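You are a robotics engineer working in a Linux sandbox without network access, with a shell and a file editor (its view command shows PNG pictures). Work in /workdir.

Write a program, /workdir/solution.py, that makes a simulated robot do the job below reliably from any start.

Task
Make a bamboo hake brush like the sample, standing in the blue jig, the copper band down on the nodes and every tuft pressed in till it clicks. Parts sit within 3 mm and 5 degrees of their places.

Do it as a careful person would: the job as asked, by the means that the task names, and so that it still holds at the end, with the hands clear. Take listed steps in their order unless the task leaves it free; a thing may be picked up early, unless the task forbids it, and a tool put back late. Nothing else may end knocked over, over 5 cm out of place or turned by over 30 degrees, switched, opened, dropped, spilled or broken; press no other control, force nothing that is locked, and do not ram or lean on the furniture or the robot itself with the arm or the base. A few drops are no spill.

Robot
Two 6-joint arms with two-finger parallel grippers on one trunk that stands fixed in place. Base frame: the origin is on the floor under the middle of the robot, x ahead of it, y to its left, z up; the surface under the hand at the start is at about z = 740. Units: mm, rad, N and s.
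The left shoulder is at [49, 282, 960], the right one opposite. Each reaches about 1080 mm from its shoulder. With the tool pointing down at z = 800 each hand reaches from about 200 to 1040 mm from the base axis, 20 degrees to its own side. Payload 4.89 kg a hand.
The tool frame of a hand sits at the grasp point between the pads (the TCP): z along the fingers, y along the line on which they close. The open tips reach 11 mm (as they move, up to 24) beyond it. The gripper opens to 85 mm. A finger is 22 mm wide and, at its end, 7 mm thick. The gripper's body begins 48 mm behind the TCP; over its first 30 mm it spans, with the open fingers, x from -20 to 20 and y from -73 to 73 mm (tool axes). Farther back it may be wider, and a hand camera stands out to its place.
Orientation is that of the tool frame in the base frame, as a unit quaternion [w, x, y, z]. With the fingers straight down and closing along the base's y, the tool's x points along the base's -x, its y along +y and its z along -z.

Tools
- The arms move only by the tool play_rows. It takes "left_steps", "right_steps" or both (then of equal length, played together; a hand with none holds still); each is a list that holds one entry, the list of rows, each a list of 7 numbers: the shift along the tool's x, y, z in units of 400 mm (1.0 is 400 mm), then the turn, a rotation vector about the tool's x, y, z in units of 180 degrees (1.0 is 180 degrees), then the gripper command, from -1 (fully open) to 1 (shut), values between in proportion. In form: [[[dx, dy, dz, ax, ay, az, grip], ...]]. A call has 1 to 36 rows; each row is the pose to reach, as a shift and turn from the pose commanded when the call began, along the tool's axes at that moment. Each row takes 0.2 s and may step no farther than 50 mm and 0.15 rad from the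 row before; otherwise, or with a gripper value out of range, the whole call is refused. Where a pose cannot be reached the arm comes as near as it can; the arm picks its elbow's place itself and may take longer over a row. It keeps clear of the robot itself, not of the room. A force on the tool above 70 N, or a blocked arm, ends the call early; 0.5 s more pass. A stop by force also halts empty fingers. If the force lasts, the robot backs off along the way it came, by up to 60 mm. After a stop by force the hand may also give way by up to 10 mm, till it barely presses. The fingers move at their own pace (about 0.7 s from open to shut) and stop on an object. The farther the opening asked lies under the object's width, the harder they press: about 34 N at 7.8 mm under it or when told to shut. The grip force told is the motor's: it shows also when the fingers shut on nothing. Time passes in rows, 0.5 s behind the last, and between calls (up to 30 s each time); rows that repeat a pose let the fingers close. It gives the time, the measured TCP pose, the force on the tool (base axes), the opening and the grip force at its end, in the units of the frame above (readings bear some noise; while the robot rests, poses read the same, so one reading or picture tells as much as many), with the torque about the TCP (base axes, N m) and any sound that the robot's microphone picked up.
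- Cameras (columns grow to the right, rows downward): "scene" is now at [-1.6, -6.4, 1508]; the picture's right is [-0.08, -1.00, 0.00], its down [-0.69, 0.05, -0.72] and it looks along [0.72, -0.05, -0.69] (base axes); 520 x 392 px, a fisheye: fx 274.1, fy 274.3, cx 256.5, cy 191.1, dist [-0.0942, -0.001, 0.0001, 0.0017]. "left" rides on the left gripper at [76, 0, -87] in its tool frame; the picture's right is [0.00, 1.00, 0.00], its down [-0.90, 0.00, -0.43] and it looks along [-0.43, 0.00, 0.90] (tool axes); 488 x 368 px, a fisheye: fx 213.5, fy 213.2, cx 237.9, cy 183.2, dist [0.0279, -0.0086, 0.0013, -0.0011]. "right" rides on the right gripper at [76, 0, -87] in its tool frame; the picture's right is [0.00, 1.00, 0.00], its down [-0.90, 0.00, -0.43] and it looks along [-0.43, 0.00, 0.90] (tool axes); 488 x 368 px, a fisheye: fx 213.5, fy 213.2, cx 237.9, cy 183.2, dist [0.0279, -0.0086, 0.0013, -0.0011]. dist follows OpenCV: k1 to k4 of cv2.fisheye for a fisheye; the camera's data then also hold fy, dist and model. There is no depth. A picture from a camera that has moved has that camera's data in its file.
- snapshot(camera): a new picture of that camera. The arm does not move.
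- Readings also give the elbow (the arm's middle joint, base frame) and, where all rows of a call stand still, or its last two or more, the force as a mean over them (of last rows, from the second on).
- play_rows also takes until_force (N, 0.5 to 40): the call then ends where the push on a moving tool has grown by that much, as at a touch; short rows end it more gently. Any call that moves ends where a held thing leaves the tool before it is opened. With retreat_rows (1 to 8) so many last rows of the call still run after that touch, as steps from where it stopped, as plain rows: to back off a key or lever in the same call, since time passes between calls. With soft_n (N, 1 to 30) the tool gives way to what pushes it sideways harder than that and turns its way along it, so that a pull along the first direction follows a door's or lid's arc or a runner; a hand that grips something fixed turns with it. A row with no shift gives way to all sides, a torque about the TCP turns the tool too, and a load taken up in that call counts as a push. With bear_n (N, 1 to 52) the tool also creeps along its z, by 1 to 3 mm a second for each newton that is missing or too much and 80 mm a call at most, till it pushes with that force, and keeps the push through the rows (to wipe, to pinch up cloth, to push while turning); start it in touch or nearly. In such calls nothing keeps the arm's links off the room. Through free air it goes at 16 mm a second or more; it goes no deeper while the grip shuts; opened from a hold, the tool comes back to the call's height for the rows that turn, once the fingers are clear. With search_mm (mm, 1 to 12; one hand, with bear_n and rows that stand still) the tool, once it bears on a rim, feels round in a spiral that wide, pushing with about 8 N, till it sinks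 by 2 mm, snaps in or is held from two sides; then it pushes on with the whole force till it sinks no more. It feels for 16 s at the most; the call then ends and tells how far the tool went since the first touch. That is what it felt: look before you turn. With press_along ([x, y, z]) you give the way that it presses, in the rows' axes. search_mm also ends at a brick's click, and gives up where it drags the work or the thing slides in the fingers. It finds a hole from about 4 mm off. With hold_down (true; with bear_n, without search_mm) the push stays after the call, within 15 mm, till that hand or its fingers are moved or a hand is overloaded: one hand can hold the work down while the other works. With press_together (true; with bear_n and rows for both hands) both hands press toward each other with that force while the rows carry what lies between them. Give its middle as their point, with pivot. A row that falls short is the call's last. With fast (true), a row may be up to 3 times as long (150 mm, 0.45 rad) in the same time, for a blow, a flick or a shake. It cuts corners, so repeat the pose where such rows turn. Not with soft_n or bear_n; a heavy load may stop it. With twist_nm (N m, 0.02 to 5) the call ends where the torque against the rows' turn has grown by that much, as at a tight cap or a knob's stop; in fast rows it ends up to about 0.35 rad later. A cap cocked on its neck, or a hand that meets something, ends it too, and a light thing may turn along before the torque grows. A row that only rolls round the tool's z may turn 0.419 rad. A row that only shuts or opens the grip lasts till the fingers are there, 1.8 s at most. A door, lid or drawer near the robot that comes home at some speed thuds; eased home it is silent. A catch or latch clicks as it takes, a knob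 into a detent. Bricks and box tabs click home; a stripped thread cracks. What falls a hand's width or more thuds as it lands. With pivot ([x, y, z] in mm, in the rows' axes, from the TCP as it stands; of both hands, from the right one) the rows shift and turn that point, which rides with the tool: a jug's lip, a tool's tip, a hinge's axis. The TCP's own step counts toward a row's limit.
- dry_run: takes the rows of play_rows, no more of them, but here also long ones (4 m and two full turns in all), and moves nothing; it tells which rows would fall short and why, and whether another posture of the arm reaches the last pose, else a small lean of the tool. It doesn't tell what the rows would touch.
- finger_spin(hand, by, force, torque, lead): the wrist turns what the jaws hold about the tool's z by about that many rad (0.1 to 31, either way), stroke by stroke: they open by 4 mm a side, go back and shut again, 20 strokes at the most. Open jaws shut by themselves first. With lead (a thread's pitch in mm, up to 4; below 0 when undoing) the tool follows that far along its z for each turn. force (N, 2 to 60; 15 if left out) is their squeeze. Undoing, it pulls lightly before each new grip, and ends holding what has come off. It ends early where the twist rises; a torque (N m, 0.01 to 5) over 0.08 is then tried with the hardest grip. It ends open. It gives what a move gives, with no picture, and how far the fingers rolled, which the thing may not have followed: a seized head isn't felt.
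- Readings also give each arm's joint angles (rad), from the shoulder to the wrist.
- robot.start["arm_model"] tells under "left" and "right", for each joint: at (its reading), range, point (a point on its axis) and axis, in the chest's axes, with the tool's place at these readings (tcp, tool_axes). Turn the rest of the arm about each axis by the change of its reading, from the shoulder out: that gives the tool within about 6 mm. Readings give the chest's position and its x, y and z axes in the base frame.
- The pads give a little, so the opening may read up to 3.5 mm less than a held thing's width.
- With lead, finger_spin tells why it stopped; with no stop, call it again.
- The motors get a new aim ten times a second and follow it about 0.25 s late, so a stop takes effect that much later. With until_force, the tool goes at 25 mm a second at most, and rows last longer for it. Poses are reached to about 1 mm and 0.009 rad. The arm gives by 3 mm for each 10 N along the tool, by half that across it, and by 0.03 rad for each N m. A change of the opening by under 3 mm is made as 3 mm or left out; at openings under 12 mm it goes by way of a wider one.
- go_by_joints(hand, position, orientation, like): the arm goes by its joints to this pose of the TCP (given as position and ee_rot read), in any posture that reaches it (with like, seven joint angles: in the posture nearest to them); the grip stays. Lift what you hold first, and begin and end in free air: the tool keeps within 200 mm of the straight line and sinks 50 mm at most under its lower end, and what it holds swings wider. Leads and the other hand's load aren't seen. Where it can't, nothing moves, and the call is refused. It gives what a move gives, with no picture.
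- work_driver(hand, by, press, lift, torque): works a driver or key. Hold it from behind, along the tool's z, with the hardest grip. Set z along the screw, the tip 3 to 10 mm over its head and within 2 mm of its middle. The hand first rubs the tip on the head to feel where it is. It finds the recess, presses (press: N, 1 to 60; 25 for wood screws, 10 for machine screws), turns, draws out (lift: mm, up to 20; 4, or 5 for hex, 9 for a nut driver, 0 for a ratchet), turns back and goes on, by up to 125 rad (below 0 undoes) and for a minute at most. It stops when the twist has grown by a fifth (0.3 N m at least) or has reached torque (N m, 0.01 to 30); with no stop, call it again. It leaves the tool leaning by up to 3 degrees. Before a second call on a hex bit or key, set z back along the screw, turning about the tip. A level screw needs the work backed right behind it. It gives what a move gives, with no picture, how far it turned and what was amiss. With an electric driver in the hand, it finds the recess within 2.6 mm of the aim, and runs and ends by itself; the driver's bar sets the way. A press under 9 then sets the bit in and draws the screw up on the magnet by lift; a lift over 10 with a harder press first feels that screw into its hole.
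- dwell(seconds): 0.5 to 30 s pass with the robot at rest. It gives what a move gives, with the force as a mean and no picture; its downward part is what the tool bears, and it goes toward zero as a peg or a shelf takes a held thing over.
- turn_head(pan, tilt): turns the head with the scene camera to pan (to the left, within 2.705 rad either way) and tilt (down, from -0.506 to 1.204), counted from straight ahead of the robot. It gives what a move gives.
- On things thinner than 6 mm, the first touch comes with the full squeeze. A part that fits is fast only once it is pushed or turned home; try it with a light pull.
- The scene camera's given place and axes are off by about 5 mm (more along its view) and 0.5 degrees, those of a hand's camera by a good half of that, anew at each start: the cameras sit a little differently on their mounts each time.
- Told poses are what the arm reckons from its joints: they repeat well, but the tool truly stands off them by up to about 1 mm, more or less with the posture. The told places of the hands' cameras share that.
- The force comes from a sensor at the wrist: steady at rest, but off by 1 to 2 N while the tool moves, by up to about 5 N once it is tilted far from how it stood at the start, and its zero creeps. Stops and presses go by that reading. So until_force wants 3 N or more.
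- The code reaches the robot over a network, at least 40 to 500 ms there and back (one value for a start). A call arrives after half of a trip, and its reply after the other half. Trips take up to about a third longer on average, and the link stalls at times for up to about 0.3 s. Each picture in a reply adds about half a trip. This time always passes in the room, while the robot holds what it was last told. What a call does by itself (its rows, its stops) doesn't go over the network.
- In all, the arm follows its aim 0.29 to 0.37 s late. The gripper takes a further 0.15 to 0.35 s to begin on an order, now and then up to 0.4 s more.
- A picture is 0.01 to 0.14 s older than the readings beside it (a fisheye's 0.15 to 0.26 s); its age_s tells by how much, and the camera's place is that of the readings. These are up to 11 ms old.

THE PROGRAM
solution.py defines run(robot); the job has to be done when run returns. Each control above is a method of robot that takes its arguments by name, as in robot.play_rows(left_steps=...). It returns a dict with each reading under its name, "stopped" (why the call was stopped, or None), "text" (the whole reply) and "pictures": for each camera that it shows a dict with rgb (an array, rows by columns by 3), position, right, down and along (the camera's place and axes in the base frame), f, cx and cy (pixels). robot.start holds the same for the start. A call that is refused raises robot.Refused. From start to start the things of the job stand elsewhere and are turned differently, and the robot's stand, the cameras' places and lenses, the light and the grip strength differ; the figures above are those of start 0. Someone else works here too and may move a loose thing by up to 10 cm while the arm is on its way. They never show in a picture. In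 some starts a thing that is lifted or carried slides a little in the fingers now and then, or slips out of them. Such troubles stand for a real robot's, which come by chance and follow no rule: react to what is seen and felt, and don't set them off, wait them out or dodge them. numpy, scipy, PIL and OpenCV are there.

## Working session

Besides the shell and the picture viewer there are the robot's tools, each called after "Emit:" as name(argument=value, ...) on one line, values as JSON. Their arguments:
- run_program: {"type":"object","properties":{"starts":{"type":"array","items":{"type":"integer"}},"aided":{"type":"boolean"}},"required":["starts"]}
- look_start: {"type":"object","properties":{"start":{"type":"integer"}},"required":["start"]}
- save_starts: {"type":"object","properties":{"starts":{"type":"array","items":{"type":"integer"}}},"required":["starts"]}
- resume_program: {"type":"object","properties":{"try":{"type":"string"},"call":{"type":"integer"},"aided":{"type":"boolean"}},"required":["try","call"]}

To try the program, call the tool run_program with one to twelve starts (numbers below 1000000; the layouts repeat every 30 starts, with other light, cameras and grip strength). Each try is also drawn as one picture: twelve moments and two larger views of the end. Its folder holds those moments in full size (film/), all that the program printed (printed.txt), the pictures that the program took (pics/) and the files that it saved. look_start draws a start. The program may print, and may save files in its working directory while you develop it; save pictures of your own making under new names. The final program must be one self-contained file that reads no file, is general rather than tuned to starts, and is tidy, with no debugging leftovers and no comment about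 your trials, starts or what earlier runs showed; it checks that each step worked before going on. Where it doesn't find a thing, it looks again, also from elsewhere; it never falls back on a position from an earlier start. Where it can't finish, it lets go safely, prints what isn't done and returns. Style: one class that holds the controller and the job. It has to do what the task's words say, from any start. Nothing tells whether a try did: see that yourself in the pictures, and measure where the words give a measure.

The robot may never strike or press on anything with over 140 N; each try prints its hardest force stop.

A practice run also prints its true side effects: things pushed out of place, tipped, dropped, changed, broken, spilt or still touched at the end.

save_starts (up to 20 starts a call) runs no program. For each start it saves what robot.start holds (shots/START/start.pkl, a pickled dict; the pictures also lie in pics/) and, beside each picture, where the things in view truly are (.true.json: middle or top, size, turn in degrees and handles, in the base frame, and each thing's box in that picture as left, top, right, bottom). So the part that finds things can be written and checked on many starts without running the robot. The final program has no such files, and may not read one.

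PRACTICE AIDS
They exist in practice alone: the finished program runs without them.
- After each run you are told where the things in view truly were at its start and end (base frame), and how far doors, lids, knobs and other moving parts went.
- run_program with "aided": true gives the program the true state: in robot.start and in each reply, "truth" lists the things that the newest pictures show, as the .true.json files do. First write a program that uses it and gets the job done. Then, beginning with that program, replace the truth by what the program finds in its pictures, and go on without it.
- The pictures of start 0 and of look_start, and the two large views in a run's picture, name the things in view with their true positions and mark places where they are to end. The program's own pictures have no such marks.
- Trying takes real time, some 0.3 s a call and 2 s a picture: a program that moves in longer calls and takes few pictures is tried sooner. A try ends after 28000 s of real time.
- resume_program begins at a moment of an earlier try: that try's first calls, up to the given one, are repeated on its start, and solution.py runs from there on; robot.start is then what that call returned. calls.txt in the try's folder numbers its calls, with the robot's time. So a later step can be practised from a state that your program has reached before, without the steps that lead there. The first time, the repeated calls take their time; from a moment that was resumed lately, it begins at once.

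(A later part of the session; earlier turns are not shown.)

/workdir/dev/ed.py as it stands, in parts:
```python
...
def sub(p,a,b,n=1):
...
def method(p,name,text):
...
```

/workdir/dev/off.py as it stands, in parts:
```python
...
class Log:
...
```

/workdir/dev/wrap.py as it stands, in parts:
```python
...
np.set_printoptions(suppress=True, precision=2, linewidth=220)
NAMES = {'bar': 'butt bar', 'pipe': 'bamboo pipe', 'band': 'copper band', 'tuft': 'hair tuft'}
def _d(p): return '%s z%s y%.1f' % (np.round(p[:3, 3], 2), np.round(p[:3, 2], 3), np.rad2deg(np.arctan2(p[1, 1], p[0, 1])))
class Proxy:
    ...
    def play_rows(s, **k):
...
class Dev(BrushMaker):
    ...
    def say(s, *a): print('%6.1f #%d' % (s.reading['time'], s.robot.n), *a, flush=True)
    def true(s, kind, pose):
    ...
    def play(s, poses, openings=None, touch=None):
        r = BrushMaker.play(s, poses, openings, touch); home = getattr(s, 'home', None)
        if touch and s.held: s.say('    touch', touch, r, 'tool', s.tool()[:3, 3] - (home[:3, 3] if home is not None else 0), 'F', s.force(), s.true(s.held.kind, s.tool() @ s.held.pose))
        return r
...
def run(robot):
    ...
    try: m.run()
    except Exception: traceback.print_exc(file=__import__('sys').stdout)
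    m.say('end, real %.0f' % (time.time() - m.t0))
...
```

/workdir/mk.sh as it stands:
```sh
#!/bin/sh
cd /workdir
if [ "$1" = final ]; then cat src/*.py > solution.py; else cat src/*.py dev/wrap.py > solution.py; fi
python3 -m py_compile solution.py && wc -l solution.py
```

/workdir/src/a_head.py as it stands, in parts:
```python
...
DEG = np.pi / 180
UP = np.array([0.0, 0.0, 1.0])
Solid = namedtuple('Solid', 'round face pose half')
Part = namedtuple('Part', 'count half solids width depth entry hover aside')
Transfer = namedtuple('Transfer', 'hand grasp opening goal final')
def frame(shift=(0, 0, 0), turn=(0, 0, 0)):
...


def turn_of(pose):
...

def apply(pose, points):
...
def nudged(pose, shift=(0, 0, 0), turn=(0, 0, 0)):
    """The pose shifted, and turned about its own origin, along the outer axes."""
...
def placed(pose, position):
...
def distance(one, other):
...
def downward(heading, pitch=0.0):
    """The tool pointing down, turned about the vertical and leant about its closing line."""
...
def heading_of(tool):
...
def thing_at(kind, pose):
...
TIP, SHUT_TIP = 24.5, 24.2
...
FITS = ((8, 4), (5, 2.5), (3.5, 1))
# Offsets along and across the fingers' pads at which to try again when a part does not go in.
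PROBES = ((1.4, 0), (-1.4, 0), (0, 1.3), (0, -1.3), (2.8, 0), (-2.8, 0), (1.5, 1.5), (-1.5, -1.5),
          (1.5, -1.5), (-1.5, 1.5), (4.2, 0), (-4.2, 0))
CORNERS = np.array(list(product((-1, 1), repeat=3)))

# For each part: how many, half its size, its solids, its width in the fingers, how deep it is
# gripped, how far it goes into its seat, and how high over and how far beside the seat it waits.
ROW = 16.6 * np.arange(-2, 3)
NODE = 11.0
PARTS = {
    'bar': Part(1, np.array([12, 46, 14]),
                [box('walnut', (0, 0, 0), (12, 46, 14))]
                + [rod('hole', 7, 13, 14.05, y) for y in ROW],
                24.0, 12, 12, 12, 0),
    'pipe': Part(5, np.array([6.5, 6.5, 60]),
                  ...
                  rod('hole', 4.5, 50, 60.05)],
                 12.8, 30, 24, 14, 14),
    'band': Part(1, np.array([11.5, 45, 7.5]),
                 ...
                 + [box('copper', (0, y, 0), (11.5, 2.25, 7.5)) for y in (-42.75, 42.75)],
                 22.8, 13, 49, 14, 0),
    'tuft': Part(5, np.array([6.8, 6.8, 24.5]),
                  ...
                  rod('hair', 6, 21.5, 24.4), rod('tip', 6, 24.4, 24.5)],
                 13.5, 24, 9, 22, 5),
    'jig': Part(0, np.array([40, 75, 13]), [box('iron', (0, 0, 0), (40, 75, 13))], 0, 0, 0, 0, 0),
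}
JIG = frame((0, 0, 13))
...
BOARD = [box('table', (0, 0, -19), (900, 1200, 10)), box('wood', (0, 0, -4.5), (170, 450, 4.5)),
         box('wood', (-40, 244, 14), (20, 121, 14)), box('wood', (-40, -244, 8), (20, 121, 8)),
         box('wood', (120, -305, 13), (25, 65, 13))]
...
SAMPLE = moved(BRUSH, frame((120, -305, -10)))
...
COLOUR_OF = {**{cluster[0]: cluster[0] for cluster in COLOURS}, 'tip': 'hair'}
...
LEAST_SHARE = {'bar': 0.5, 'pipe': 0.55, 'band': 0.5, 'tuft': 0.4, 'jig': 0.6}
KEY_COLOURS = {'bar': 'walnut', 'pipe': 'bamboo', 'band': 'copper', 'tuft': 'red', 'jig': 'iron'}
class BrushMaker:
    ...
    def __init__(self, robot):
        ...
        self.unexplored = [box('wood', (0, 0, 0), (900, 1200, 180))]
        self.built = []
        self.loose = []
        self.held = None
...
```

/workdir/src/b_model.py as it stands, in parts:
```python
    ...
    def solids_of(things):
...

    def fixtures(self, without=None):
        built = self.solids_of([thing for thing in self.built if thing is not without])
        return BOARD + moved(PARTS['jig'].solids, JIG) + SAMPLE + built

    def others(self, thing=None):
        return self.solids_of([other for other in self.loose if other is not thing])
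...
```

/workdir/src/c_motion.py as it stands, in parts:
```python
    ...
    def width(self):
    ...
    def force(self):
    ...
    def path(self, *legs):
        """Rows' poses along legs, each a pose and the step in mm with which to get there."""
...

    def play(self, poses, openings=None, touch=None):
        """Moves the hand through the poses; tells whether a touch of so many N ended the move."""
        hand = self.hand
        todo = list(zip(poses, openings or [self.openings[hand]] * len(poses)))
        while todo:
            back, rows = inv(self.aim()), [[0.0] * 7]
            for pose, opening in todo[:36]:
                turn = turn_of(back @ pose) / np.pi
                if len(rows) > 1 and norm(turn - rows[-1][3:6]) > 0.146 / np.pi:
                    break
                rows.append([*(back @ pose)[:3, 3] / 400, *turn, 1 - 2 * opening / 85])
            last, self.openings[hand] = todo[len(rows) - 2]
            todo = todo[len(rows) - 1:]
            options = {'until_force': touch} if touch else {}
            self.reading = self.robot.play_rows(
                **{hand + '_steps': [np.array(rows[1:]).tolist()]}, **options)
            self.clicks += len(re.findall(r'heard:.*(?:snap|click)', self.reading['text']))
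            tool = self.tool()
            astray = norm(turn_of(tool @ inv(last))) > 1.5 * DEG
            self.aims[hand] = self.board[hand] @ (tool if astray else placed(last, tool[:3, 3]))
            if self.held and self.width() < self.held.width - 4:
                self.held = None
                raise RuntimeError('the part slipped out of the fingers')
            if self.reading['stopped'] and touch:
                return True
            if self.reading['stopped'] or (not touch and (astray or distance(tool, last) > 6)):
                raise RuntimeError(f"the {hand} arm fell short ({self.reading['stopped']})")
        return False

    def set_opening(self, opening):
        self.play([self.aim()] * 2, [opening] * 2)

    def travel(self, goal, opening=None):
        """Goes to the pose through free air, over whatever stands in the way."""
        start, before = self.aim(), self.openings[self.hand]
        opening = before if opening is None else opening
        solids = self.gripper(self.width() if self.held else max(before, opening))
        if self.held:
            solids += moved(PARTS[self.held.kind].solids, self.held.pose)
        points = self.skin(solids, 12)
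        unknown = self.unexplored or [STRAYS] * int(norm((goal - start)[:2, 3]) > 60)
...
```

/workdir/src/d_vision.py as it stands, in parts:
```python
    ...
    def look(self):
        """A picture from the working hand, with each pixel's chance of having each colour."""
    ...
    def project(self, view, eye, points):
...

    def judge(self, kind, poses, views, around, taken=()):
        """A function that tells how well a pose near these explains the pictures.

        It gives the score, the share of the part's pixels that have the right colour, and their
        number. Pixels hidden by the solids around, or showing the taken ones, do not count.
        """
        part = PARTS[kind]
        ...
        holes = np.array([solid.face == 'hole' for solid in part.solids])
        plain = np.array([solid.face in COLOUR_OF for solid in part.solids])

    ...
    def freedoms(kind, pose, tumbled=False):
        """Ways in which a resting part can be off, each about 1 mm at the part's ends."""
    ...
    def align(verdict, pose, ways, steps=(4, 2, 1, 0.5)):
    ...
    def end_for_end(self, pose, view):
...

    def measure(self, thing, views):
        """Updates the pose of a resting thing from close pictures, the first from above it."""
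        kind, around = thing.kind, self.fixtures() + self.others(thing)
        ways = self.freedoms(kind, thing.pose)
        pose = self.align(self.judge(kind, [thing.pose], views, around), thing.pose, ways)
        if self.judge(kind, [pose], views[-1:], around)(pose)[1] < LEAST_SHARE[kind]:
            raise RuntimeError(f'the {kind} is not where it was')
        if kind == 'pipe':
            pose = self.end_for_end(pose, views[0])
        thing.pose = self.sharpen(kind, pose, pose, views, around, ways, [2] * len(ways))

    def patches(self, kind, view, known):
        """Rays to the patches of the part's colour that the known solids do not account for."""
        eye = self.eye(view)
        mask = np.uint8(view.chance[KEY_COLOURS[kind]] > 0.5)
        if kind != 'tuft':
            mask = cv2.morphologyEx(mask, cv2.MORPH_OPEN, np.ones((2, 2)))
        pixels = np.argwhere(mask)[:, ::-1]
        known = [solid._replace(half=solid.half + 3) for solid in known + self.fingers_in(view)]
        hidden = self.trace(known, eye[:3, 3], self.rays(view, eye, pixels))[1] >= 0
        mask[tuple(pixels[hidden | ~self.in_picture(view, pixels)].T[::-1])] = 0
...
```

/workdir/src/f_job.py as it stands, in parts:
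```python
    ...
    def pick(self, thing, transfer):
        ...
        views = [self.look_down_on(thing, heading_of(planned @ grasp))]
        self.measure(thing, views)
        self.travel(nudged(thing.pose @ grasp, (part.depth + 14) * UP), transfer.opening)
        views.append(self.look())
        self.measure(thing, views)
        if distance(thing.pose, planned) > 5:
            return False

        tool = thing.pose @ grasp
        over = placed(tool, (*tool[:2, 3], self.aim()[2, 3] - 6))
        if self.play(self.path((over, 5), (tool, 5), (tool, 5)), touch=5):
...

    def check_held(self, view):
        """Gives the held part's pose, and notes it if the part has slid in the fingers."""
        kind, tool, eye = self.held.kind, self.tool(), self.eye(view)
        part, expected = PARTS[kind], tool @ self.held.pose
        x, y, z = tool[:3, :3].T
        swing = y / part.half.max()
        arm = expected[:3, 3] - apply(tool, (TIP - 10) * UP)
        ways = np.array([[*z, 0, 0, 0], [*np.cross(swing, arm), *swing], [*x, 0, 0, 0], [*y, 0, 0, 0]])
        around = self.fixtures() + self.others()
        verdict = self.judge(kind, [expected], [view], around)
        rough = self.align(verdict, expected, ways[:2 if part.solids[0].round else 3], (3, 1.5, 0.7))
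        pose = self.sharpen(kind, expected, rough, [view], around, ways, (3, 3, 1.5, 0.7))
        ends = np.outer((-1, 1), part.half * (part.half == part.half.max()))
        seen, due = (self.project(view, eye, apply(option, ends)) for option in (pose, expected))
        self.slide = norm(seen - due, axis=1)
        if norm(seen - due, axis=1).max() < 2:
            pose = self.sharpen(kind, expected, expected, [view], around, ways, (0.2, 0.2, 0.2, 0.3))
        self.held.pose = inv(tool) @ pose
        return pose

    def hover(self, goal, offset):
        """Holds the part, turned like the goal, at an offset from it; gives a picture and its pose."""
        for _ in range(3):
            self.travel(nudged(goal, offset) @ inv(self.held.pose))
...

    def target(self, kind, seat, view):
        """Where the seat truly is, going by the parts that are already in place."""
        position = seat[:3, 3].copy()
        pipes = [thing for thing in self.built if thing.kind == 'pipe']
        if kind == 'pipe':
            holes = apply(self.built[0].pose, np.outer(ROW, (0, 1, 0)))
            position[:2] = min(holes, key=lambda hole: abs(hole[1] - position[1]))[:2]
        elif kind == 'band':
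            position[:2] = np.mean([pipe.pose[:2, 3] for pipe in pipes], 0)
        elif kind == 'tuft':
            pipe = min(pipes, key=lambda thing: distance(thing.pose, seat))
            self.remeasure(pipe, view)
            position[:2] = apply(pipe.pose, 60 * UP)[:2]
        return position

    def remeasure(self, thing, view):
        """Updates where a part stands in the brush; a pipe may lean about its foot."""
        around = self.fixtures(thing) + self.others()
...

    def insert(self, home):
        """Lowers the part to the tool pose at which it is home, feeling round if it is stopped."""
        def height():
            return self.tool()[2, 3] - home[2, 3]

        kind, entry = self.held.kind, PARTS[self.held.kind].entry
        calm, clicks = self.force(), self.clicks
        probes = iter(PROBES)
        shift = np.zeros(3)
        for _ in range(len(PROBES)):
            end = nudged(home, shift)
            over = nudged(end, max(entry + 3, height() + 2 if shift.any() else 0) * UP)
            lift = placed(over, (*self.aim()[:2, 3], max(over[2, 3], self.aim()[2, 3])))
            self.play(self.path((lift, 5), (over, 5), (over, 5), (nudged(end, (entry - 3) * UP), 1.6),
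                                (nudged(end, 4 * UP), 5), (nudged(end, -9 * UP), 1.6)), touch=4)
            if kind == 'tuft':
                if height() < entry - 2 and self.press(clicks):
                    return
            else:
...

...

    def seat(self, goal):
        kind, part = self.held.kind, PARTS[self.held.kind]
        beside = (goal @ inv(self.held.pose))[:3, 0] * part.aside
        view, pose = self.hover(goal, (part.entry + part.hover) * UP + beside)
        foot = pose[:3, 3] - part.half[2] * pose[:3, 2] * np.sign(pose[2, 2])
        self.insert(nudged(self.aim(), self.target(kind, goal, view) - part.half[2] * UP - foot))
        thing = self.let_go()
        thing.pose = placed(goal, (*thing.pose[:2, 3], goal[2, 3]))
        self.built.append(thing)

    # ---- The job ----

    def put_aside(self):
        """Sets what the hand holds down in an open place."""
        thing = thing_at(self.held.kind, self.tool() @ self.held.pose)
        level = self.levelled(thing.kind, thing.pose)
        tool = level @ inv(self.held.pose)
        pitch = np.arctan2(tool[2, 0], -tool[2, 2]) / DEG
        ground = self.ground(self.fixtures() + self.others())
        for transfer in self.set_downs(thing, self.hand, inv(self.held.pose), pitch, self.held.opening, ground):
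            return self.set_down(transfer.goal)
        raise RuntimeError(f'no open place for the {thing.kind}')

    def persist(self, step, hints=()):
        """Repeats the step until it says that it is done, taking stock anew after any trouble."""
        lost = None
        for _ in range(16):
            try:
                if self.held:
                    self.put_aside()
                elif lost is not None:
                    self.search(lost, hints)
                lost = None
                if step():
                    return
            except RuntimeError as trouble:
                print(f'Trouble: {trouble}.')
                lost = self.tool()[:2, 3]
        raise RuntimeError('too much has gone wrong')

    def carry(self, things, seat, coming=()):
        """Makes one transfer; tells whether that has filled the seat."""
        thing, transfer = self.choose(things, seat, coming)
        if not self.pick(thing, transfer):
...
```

View /workdir/v/a.png

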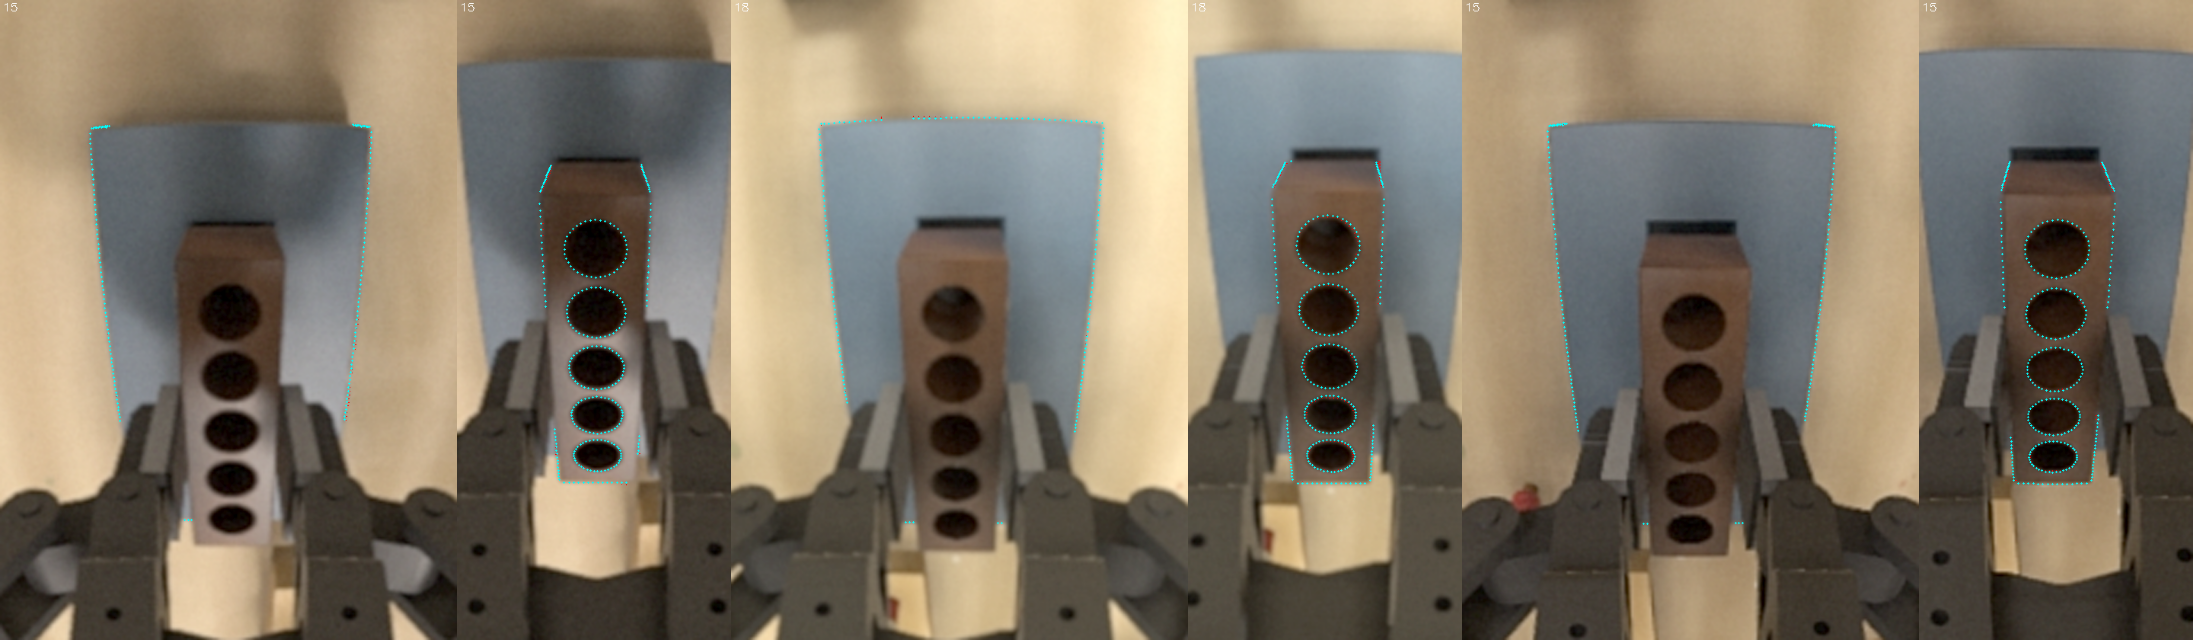

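```bash
cd /workdir; cat > /tmp/e1.py <<'E'
import sys; sys.path.insert(0,'dev')
from ed import *
# ---- head
sub('a_head.py',"Part = namedtuple('Part', 'count half solids width depth entry hover aside')",
 "Part = namedtuple('Part', 'count half solids width depth')\nFit = namedtuple('Fit', 'entry leeway play hover aside tries')")
sub('a_head.py',"""# Offsets along and across the fingers' pads at which to try again when a part does not go in.
PROBES = ((1.4, 0), (-1.4, 0), (0, 1.3), (0, -1.3), (2.8, 0), (-2.8, 0), (1.5, 1.5), (-1.5, -1.5),
          (1.5, -1.5), (-1.5, 1.5), (4.2, 0), (-4.2, 0))
""","""# Where to try a part in its seat, in steps of its play along and across the fingers' pads.
PROBES = ((0, 0), (1, 0), (-1, 0), (0, 1), (0, -1), (0, 0), (2, 0), (-2, 0), (1, 1), (-1, -1),
          (0, 0), (1, -1), (-1, 1), (3, 0), (-3, 0))
""")
sub('a_head.py',"""# For each part: how many, half its size, its solids, its width in the fingers, how deep it is
# gripped, how far it goes into its seat, and how high over and how far beside the seat it waits.
""","""# For each part: how many, half its size, its solids, its width in the fingers and how deep it is
# gripped.
""")
sub('a_head.py',"24.0, 12, 12, 12, 0)","24.0, 12)")
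sub('a_head.py',"12.8, 30, 24, 14, 14)","12.8, 30)")
sub('a_head.py',"22.8, 13, 49, 14, 0)","22.8, 13)")
sub('a_head.py',"13.5, 24, 9, 22, 5)","13.5, 24)")
sub('a_head.py',"(40, 75, 13))], 0, 0, 0, 0, 0),\n}","""(40, 75, 13))], 0, 0),
}
# For each joint: how far the part goes in, how near to home it must be felt to stop, its play,
# how high over and how far beside the mouth it waits, and how often it is tried after one look.
JOINTS = {'bar': Joint(12, 3, 0.9, 12, 0, 1), 'pipe': Joint(24, 8, 1.4, 14, 14, 5),
          'band': Joint(49, 5, 1.8, 14, 0, 1), 'tuft': Joint(9, 5.5, 1.5, 22, 5, 5)}""")
sub('a_head.py',"Fit = namedtuple('Fit', 'entry leeway play hover aside tries')","Joint = namedtuple('Joint', 'entry leeway play hover aside tries')")
sub('a_head.py',"        self.built = []\n","        self.jig = thing_at('jig', JIG)\n        self.built = []\n")
# ---- model
method('b_model.py','fixtures','''
    def fixtures(self, without=None):
        things = [thing for thing in [self.jig, *self.built] if thing is not without]
        return BOARD + SAMPLE + self.solids_of(things)
''')
# ---- motion
method('c_motion.py','play','''
    def play(self, poses, openings=None, touch=None):
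        """Moves the hand through the poses; tells whether a touch of so many N ended the move."""
        hand = self.hand
        todo = list(zip(poses, openings or [self.openings[hand]] * len(poses)))
        while todo:
            back, rows = inv(self.aim()), [[0.0] * 7]
            for pose, opening in todo[:36]:
                turn = turn_of(back @ pose) / np.pi
                if len(rows) > 1 and norm(turn - rows[-1][3:6]) > 0.146 / np.pi:
                    break
                rows.append([*(back @ pose)[:3, 3] / 400, *turn, 1 - 2 * opening / 85])
            played, todo = todo[:len(rows) - 1], todo[len(rows) - 1:]
            options = {'until_force': touch} if touch else {}
            self.reading = self.robot.play_rows(
                **{hand + '_steps': [np.array(rows[1:]).tolist()]}, **options)
            self.clicks += len(re.findall(r'heard:.*(?:snap|click)', self.reading['text']))
            self.openings[hand] = played[-1][1]
            arrived = self.follow([pose for pose, _ in played], touch)
            if self.held and self.width() < self.held.width - 4:
                self.held = None
                raise RuntimeError('the part slipped out of the fingers')
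            if self.reading['stopped'] and touch:
                return True
            if self.reading['stopped'] or not arrived:
                raise RuntimeError(f"the {hand} arm fell short ({self.reading['stopped']})")
        return False

    def follow(self, poses, pushing):
        """Keeps track of the pose that the arm is told to hold; tells whether it has got there.

        The tool scatters round that pose from move to move, so one reading counts only in part.
        """
        tool, aim = self.tool(), poses[-1]
        if self.reading['stopped']:
            aim = min(poses, key=lambda pose: distance(pose, tool))
            aim = placed(aim, (*aim[:2, 3], tool[2, 3]))
        gap = (tool - aim)[:3, 3]
        if pushing:
            gap[2] = 0
        astray = norm(turn_of(tool @ inv(aim))) > 1.5 * DEG
        aim = tool if astray else nudged(aim, gap if norm(gap) > 2 else 0.35 * gap)
        self.aims[self.hand] = self.board[self.hand] @ aim
        return not astray and norm(gap) < 6
''')
# ---- vision
sub('d_vision.py','def judge(self, kind, poses, views, around, taken=()):','def judge(self, kind, poses, views, around, taken=(), faces=COLOUR_OF):')
sub('d_vision.py','''        number. Pixels hidden by the solids around, or showing the taken ones, do not count.
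''','''        number. Only the given faces count, and no pixels that are hidden by the solids around
        or show the taken ones.
''')
sub('d_vision.py',"plain = np.array([solid.face in COLOUR_OF for solid in part.solids])","plain = np.array([solid.face in faces for solid in part.solids])")
method('d_vision.py','measure','''
    def measure(self, thing, views):
        """Updates the pose of a resting thing from close pictures, the first from above it."""
        kind, around = thing.kind, self.fixtures() + self.others(thing)
        ways = self.freedoms(kind, thing.pose)
        pose = self.align(self.judge(kind, [thing.pose], views, around), thing.pose, ways)
        score, share, _ = self.judge(kind, [pose], views[-1:], around)(pose)
        if len(views) == 1:
            for rival in self.find(kind, views, self.guesses(kind, views, around), around):
                own, portion, _ = self.judge(kind, [rival.pose], views, around)(rival.pose)
                if share < LEAST_SHARE[kind] or (distance(rival.pose, pose) < 60 and own > 1.4 * score):
                    pose, score, share = rival.pose, own, portion
        if share < LEAST_SHARE[kind]:
            self.loose = [other for other in self.loose if other is not thing]
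            raise RuntimeError(f'the {kind} is not where it was')
        if kind == 'pipe':
            pose = self.end_for_end(pose, views[0])
        ways = self.freedoms(kind, pose)
        thing.pose = self.sharpen(kind, pose, pose, views, around, ways, [2] * len(ways))
''')
# ---- job
sub('f_job.py','''        self.measure(thing, views)
        self.travel(nudged(thing.pose @ grasp, (part.depth + 14) * UP), transfer.opening)
        views.append(self.look())
        self.measure(thing, views)
        if distance(thing.pose, planned) > 5:
            return False
''','''        self.measure(thing, views)
        if distance(thing.pose, planned) > 5 or norm(turn_of(thing.pose @ inv(planned))) > 12 * DEG:
            return False
        self.travel(nudged(thing.pose @ grasp, (part.depth + 14) * UP), transfer.opening)
        views.append(self.look())
        self.measure(thing, views)
        if distance(thing.pose, planned) > 6:
            return False
''')
method('f_job.py','check_held','''
    def check_held(self, view):
        """Gives the held part's pose, and notes it if the part has slid in the fingers."""
        kind, tool, eye = self.held.kind, self.tool(), self.eye(view)
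        part, expected = PARTS[kind], tool @ self.held.pose
        x, y, z = tool[:3, :3].T
        swing = y / part.half.max()
        arm = expected[:3, 3] - apply(tool, (TIP - 10) * UP)
        ways = np.array([[*z, 0, 0, 0], [*np.cross(swing, arm), *swing], [*x, 0, 0, 0], [*y, 0, 0, 0]])
        around = self.fixtures() + self.others()
        alike = [solid for solid in around if solid.face == KEY_COLOURS[kind]]
        verdict = self.judge(kind, [expected], [view], around, alike, [KEY_COLOURS[kind]])
        rough = self.align(verdict, expected, ways[:{'tuft': 1, 'pipe': 2}.get(kind, 3)], (3, 1.5, 0.7))
        pose = self.sharpen(kind, expected, rough, [view], around, ways, (3, 1.5, 1.5, 0.7))
        ends = np.outer((-1, 1), part.half * (part.half == part.half.max()))
        seen, due = (self.project(view, eye, apply(option, ends)) for option in (pose, expected))
        self.slide = np.r_[norm(seen - due, axis=1), verdict(rough)[0] / verdict(expected)[0], verdict(pose)[0] / verdict(expected)[0], apply(inv(expected), rough[:3, 3])]
        if norm(seen - due, axis=1).max() < 2.5:
            spreads = (0.2, 0.2, 0.2, 0.3) if part.solids[0].round else (0.3, 0.3, 1, 0.6)
            pose = self.sharpen(kind, expected, expected, [view], around, ways, spreads)
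        self.held.pose = inv(tool) @ pose
        return pose
''')
method('f_job.py','target','''
    def target(self, kind, seat, view):
        """Where the seat truly is, going by what the picture shows of the parts under it."""
        pipes = [thing for thing in self.built if thing.kind == 'pipe']
        if kind == 'band':
            place = np.mean([pipe.pose[:3, 3] for pipe in pipes], 0)
        elif kind == 'tuft':
            pipe = min(pipes, key=lambda thing: distance(thing.pose, seat))
            self.remeasure(pipe, view)
            place = apply(pipe.pose, 60 * UP)
        else:
            base = self.built[0] if self.built else self.jig
            self.remeasure(base, view)
            place = min(apply(base.pose, np.outer(ROW, (0, 1, 0))),
                        key=lambda hole: abs(hole[1] - seat[1, 3]))
        return np.array([*place[:2], seat[2, 3]])
''')
method('f_job.py','insert','''
    def insert(self, home):
        """Lowers the part until it is stopped; tells whether the tool is then at its home pose."""
        def height():
            return self.tool()[2, 3] - home[2, 3]

        joint, rod_like = JOINTS[self.held.kind], PARTS[self.held.kind].solids[0].round
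        over = nudged(home, (joint.entry + 3.5) * UP)
        if height() < joint.entry + 3:
            over = nudged(home, max(joint.entry + 3.5, height() + 3) * UP)
            self.play(self.path((placed(over, (*self.aim()[:2, 3], over[2, 3])), 5)))
        mouth, end = nudged(home, (joint.entry - 3) * UP), nudged(home, -9 * UP)
        self.play(self.path((over, 5), (over, 5), (mouth, 1.6), (nudged(home, 4 * UP), 5), (end, 1.6)),
                  touch=4)
        if 2.5 < height() < joint.entry - (1 if rod_like else 6):
            self.play(self.path((end, 2)), touch=8)
        return abs(height()) < joint.leeway
''')
method('f_job.py','press','''
    def press(self, depth, force):
        """Pushes down with up to this force; tells whether there has been a click."""
        before = self.clicks
        self.play(self.path((nudged(self.aim(), -depth * UP), 1.6)), touch=force)
        return self.clicks > before

    def press_top(self, tuft):
        """Presses a tuft home with the shut fingers, which cannot slide down it as a grip can."""
        x, y, z = tuft.pose[:3, 3]
        over = placed(downward(heading_of(self.aim())), (x, y, z + PARTS['tuft'].half[2] + SHUT_TIP + 8))
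        over = over @ frame((3, 0, 0))
        self.play(self.path((placed(self.aim(), (*self.aim()[:2, 3], over[2, 3] + 6)), 14)))
        self.set_opening(0)
        self.play(self.path((over, 5), (over, 5)))
        return self.press(24, 20) or self.press(20, 28)
''')
method('f_job.py','seat','''
    def seat(self, goal):
        kind, joint = self.held.kind, JOINTS[self.held.kind]
        half, clicks = PARTS[kind].half[2], self.clicks
        for number, probe in enumerate(PROBES):
            if number % joint.tries == 0:
                beside = (goal @ inv(self.held.pose))[:3, 0] * joint.aside
                view, pose = self.hover(goal, (joint.entry + joint.hover) * UP + beside)
                foot = pose[:3, 3] - half * pose[:3, 2] * np.sign(pose[2, 2])
                shift = self.target(kind, goal, view) - half * UP - foot
                home = placed(self.aim(), self.tool()[:3, 3] + shift)
            if self.insert(nudged(home, home[:3, :2] @ probe * (joint.play, joint.play, 0))):
                break
        else:
            raise RuntimeError(f'the {kind} does not go in')
        fast = kind != 'tuft' or self.clicks > clicks or self.press(13, 17)
        thing = self.let_go()
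        thing.pose = placed(goal, (*thing.pose[:2, 3], goal[2, 3]))
        if not (fast or self.press_top(thing)):
            self.loose.append(thing)
            raise RuntimeError('the tuft does not click')
        self.built.append(thing)
''')
method('f_job.py','persist','''
    def persist(self, step, hints=()):
        """Repeats the step until it says that it is done, taking stock anew after any trouble."""
        lost, troubles = None, 0
        for _ in range(20):
            try:
                if self.held:
                    self.put_aside()
                elif lost is not None:
                    self.search(lost, hints)
                lost = None
                if step():
                    return
            except RuntimeError as trouble:
                print(f'Trouble: {trouble}.')
                lost, troubles = self.tool()[:2, 3], troubles + 1
                if troubles > 5:
                    break
        raise RuntimeError('too much has gone wrong')
''')
E
python3 /tmp/e1.py; python3 - <<'E'
s=open('dev/wrap.py').read()
s=s.replace("""        m = s.m
""","""        m = s.m
        if r['time'] > LIMIT: raise SystemExit
""").replace("NAMES = {","LIMIT = 760\nNAMES = {").replace("    except Exception: traceback","    except SystemExit: print('ABORTED')\n    except Exception: traceback")
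s=s.replace("if touch and s.held: s.say('    touch', touch, r, 'tool', s.tool()[:3, 3] - (home[:3, 3] if home is not None else 0), 'F', s.force(), s.true(s.held.kind, s.tool() @ s.held.pose))","if touch and (s.held or touch > 10): s.say('    touch', touch, r, 'tool', s.tool()[:3, 3] - (home[:3, 3] if home is not None else 0), 'F', s.force(), s.held and s.true(s.held.kind, s.tool() @ s.held.pose))")
open('dev/wrap.py','w').write(s)
E
cat > dev/t8.py <<'E'
from off import *
for run in sys.argv[1:]:
    L=Log(run); m=L.m; last=None
    for e in L.views:
        if e['by']!='hover': last=None; continue
        if last: continue
        last=1
        v=L.view(e['id']); p0=m.held.pose.copy(); k=m.held.kind; foot=lambda p:apply(p,-PARTS[k].half[2]*UP)
        m.check_held(v); q=m.held.pose; print(run,e['id'],k,'px',m.slide,'foot err',foot(q)-foot(p0),'swing %.2f'%(turn_of(q@inv(p0))[1]/DEG))
E
python3 dev/t8.py 10 11:1 11:7 11:10
```

```text
10 18 bar px [1.56 0.5  1.   0.99 0.   0.   0.  ] foot err [-0.5  -0.19  0.02] swing 0.04
10 22 pipe px [  0.77   1.06  -5.39   0.99   0.    -5.02 -18.73] foot err [ 0.01  0.08 -0.  ] swing 0.00
10 27 pipe px [ 0.3   1.12 -0.25  0.97 -0.   -9.93 -9.15] foot err [0.   0.03 0.01] swing -0.00
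10 38 pipe px [ 0.72  1.2   1.08  1.05  0.   -0.53 -3.  ] foot err [-0.06  0.08  0.01] swing -0.03
10 41 pipe px [ 3.05  2.25  1.07  1.06 -0.   -7.44 -3.05] foot err [-2.19 -0.3   0.41] swing -0.82
10 48 pipe px [ 0.42  2.07  1.46  1.17  0.   -2.01 -1.53] foot err [-0.07  0.06 -0.01] swing -0.02
10 52 pipe px [ 0.16  1.33  1.17  1.03  0.   -0.46 -3.  ] foot err [ 0.02 -0.05  0.01] swing 0.00
10 57 pipe px [ 0.93  0.94  1.29  1.01  0.   -1.97 -8.24] foot err [-0.04 -0.05 -0.01] swing -0.01
10 62 pipe px [ 0.02  0.89  1.13  0.97  0.   -0.99 -5.21] foot err [-0.01  0.01 -0.01] swing -0.00
10 68 pipe px [  0.59   2.43   2.22   1.1    1.4   -1.4  -10.51] foot err [-0.02 -0.13 -0.01] swing -0.00
10 72 pipe px [ 0.54  0.51  1.17  1.01  1.41 -1.41 -6.01] foot err [-0.03 -0.12 -0.01] swing -0.01
11:1 15 bar px [ 0.52  0.62  1.02  1.02  0.    0.52 -1.51] foot err [ 0.32 -0.32  0.06] swing 0.01
11:1 19 pipe px [ 0.45  1.49  1.02  1.02  0.    0.47 -2.2 ] foot err [ 0.06 -0.17  0.01] swing 0.02
11:1 22 pipe px [0.4  2.09 1.1  1.03 0.   1.   3.  ] foot err [ 0.02 -0.14  0.01] swing 0.01
11:1 25 pipe px [ 0.47  0.47  1.05  1.05 -0.    0.   -2.3 ] foot err [ 0.07 -0.11  0.01] swing 0.02
11:1 28 pipe px [ 0.61  1.03  1.05  1.04  0.    0.   -3.  ] foot err [ 0.05 -0.19 -0.01] swing 0.03
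11:1 31 pipe px [ 0.61  1.16  1.07  1.04  0.    0.   -3.  ] foot err [ 0.05 -0.21  0.02] swing 0.01
11:1 35 band px [ 0.92  1.48  1.03  1.03  0.   -1.47 -0.  ] foot err [-0.56 -0.44  0.  ] swing -0.02
11:1 38 tuft px [ 1.1   0.75  1.03  0.97  0.   -0.    0.8 ] foot err [-0.12 -0.22 -0.02] swing -0.14
11:1 41 tuft px [ 0.87  0.62  1.01  0.99  0.   -0.    1.5 ] foot err [-0.07 -0.13  0.03] swing -0.15
11:1 44 tuft px [ 0.42  1.65  1.    0.94 -0.    0.    0.  ] foot err [ 0.02 -0.07  0.04] swing -0.04
11:1 48 tuft px [ 1.48  1.05  1.    0.73 -0.    0.    0.  ] foot err [-0.05 -0.01 -0.02] swing -0.03
11:7 15 tuft px [ 0.87  1.69 -0.    0.49  0.   10.61 10.61] foot err [0.05 0.15 0.04] swing 0.22
11:7 18 bar px [ 0.36  1.72  1.01  1.    0.   -1.08 -0.72] foot err [-0.6  -0.02  0.04] swing 0.09
11:7 22 pipe px [ 0.41  2.04  1.07  1.02  0.   -0.47 -3.  ] foot err [-0.02 -0.19 -0.01] swing -0.01
11:7 25 pipe px [ 0.42  1.5   1.01  0.95 -0.   -0.   -2.3 ] foot err [-0.04 -0.15 -0.01] swing -0.01
11:7 28 pipe px [ 0.32  1.48  1.02  0.99 -0.    0.   -3.7 ] foot err [ 0.01 -0.13 -0.02] swing 0.02
11:7 31 pipe px [ 0.29  0.54  1.02  0.99  0.   -0.47 -3.  ] foot err [ 0.01 -0.15 -0.03] swing 0.02
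11:7 34 pipe px [ 0.58  1.14  1.03  1.   -0.    0.    1.5 ] foot err [-0.01 -0.13 -0.01] swing -0.00
11:7 38 band px [ 0.6   0.25  1.    0.98 -0.    0.07  0.7 ] foot err [-0.28  0.11  0.  ] swing -0.05
11:7 41 tuft px [ 0.17  1.93  1.01  0.97  0.    0.   -0.7 ] foot err [0.12 0.05 0.08] swing 0.04
11:7 44 tuft px [ 0.81  0.84  1.01  1.   -0.    0.    0.7 ] foot err [-0.16  0.12  0.03] swing -0.27
11:7 47 tuft px [ 0.59  0.05  1.    0.93  0.   -0.    0.  ] foot err [-0.17  0.02 -0.03] swing -0.17
11:7 52 tuft px [1.09 0.83 1.   0.94 0.   0.   0.  ] foot err [-0.14 -0.04 -0.02] swing -0.15
11:7 59 tuft px [ 0.88  0.26  1.    0.9   0.    0.   -0.  ] foot err [-0.18  0.04 -0.03] swing -0.19
11:7 66 tuft px [1.18 1.08 1.03 0.9  0.   0.   0.7 ] foot err [-0.12  0.14  0.06] swing -0.26
11:7 69 tuft px [ 0.37  1.49  1.03  0.99  0.    0.   -1.5 ] foot err [-0.1   0.07 -0.03] swing -0.08
11:7 72 tuft px [ 0.22  2.35  1.07  1.07  0.   -0.   -2.2 ] foot err [ 0.01  0.02 -0.01] swing 0.04
11:7 80 tuft px [ 0.14  2.51  1.11  1.1   0.   -0.   -3.  ] foot err [-0.92  0.02  1.89] swing -1.30
11:7 87 tuft px [ 0.37  1.25  1.14  1.15  0.    0.   -1.5 ] foot err [-0.06  0.06 -0.  ] swing -0.06
11:7 95 tuft px [ 0.16  2.66  1.04  0.87 -0.    0.   -2.2 ] foot err [-1.06 -0.08  2.13] swing -1.37
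11:7 102 tuft px [ 0.23  0.87  1.05  1.09 -0.   -0.   -0.8 ] foot err [-0.    0.05 -0.  ] swing 0.01
11:7 109 tuft px [ 0.7   1.08  1.05  1.02 -0.    0.   -0.8 ] foot err [-0.14  0.09 -0.03] swing -0.13
11:7 116 tuft px [ 0.47  1.63  1.11  1.14  0.    0.   -1.5 ] foot err [ 0.09 -0.01  0.03] swing 0.08
11:7 123 tuft px [ 0.31  0.43  1.06  1.   -0.    0.   -0.8 ] foot err [-0.01  0.12 -0.01] swing 0.02
11:7 131 tuft px [ 0.38  1.83  1.08  1.09 -0.   -0.   -3.  ] foot err [ 0.07 -0.12  0.03] swing 0.04
11:7 139 tuft px [ 0.06  2.24  1.18  1.11 -0.    0.   -1.5 ] foot err [ 0.04 -0.01  0.02] swing 0.03
11:7 146 tuft px [ 0.62  0.63  1.12  0.94  0.    0.   -0.8 ] foot err [-0.14  0.02 -0.02] swing -0.14
11:7 154 tuft px [ 0.85  0.56  1.02  1.15 -0.    0.   -0.7 ] foot err [-0.17  0.14 -0.04] swing -0.16
11:7 162 tuft px [ 0.5   1.34  1.11  1.05 -0.    0.   -1.5 ] foot err [-0.1   0.08 -0.02] swing -0.09
11:10 15 bar px [ 0.28  0.35  1.01  1.   -0.   -1.5  -2.3 ] foot err [ 0.08 -0.16  0.06] swing 0.07
11:10 19 pipe px [ 0.82  1.82  1.06  1.03  0.   -0.46 -3.  ] foot err [ 0.06 -0.12 -0.01] swing 0.04
11:10 22 pipe px [0.4  1.33 1.22 1.02 0.   0.   3.  ] foot err [ 0.04 -0.04 -0.01] swing 0.03
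11:10 25 pipe px [ 0.54  1.07  1.15  1.03  0.   -1.47 -8.22] foot err [ 0.04 -0.18 -0.02] swing 0.03
11:10 28 pipe px [  0.56   1.14   1.47   1.17   0.    -1.99 -13.47] foot err [ 0.05 -0.01 -0.01] swing 0.03
11:10 31 pipe px [ 0.8   0.84  1.09  1.01  0.   -1.   -1.5 ] foot err [ 0.04 -0.17 -0.02] swing 0.03
11:10 35 band px [ 0.71  0.73  1.04  1.   -0.    0.78 -0.7 ] foot err [ 0.05 -0.37  0.02] swing 0.02
11:10 38 tuft px [ 0.81  1.59  1.    0.93  0.    0.   -0.  ] foot err [-0.01 -0.24  0.02] swing -0.03
11:10 41 tuft px [ 0.4   1.91  1.04  1.02  0.    0.   -0.8 ] foot err [0.01 0.08 0.06] swing -0.08
11:10 44 tuft px [ 0.57  0.68  1.    1.03 -0.   -0.    0.  ] foot err [-0.12 -0.17 -0.01] swing -0.13
11:10 49 tuft px [ 1.39  1.33  1.    0.88 -0.    0.    0.  ] foot err [-0.18 -0.1  -0.06] swing -0.14
```

```bash
cd /workdir; ./mk.sh
```

```text
1412 solution.py
```

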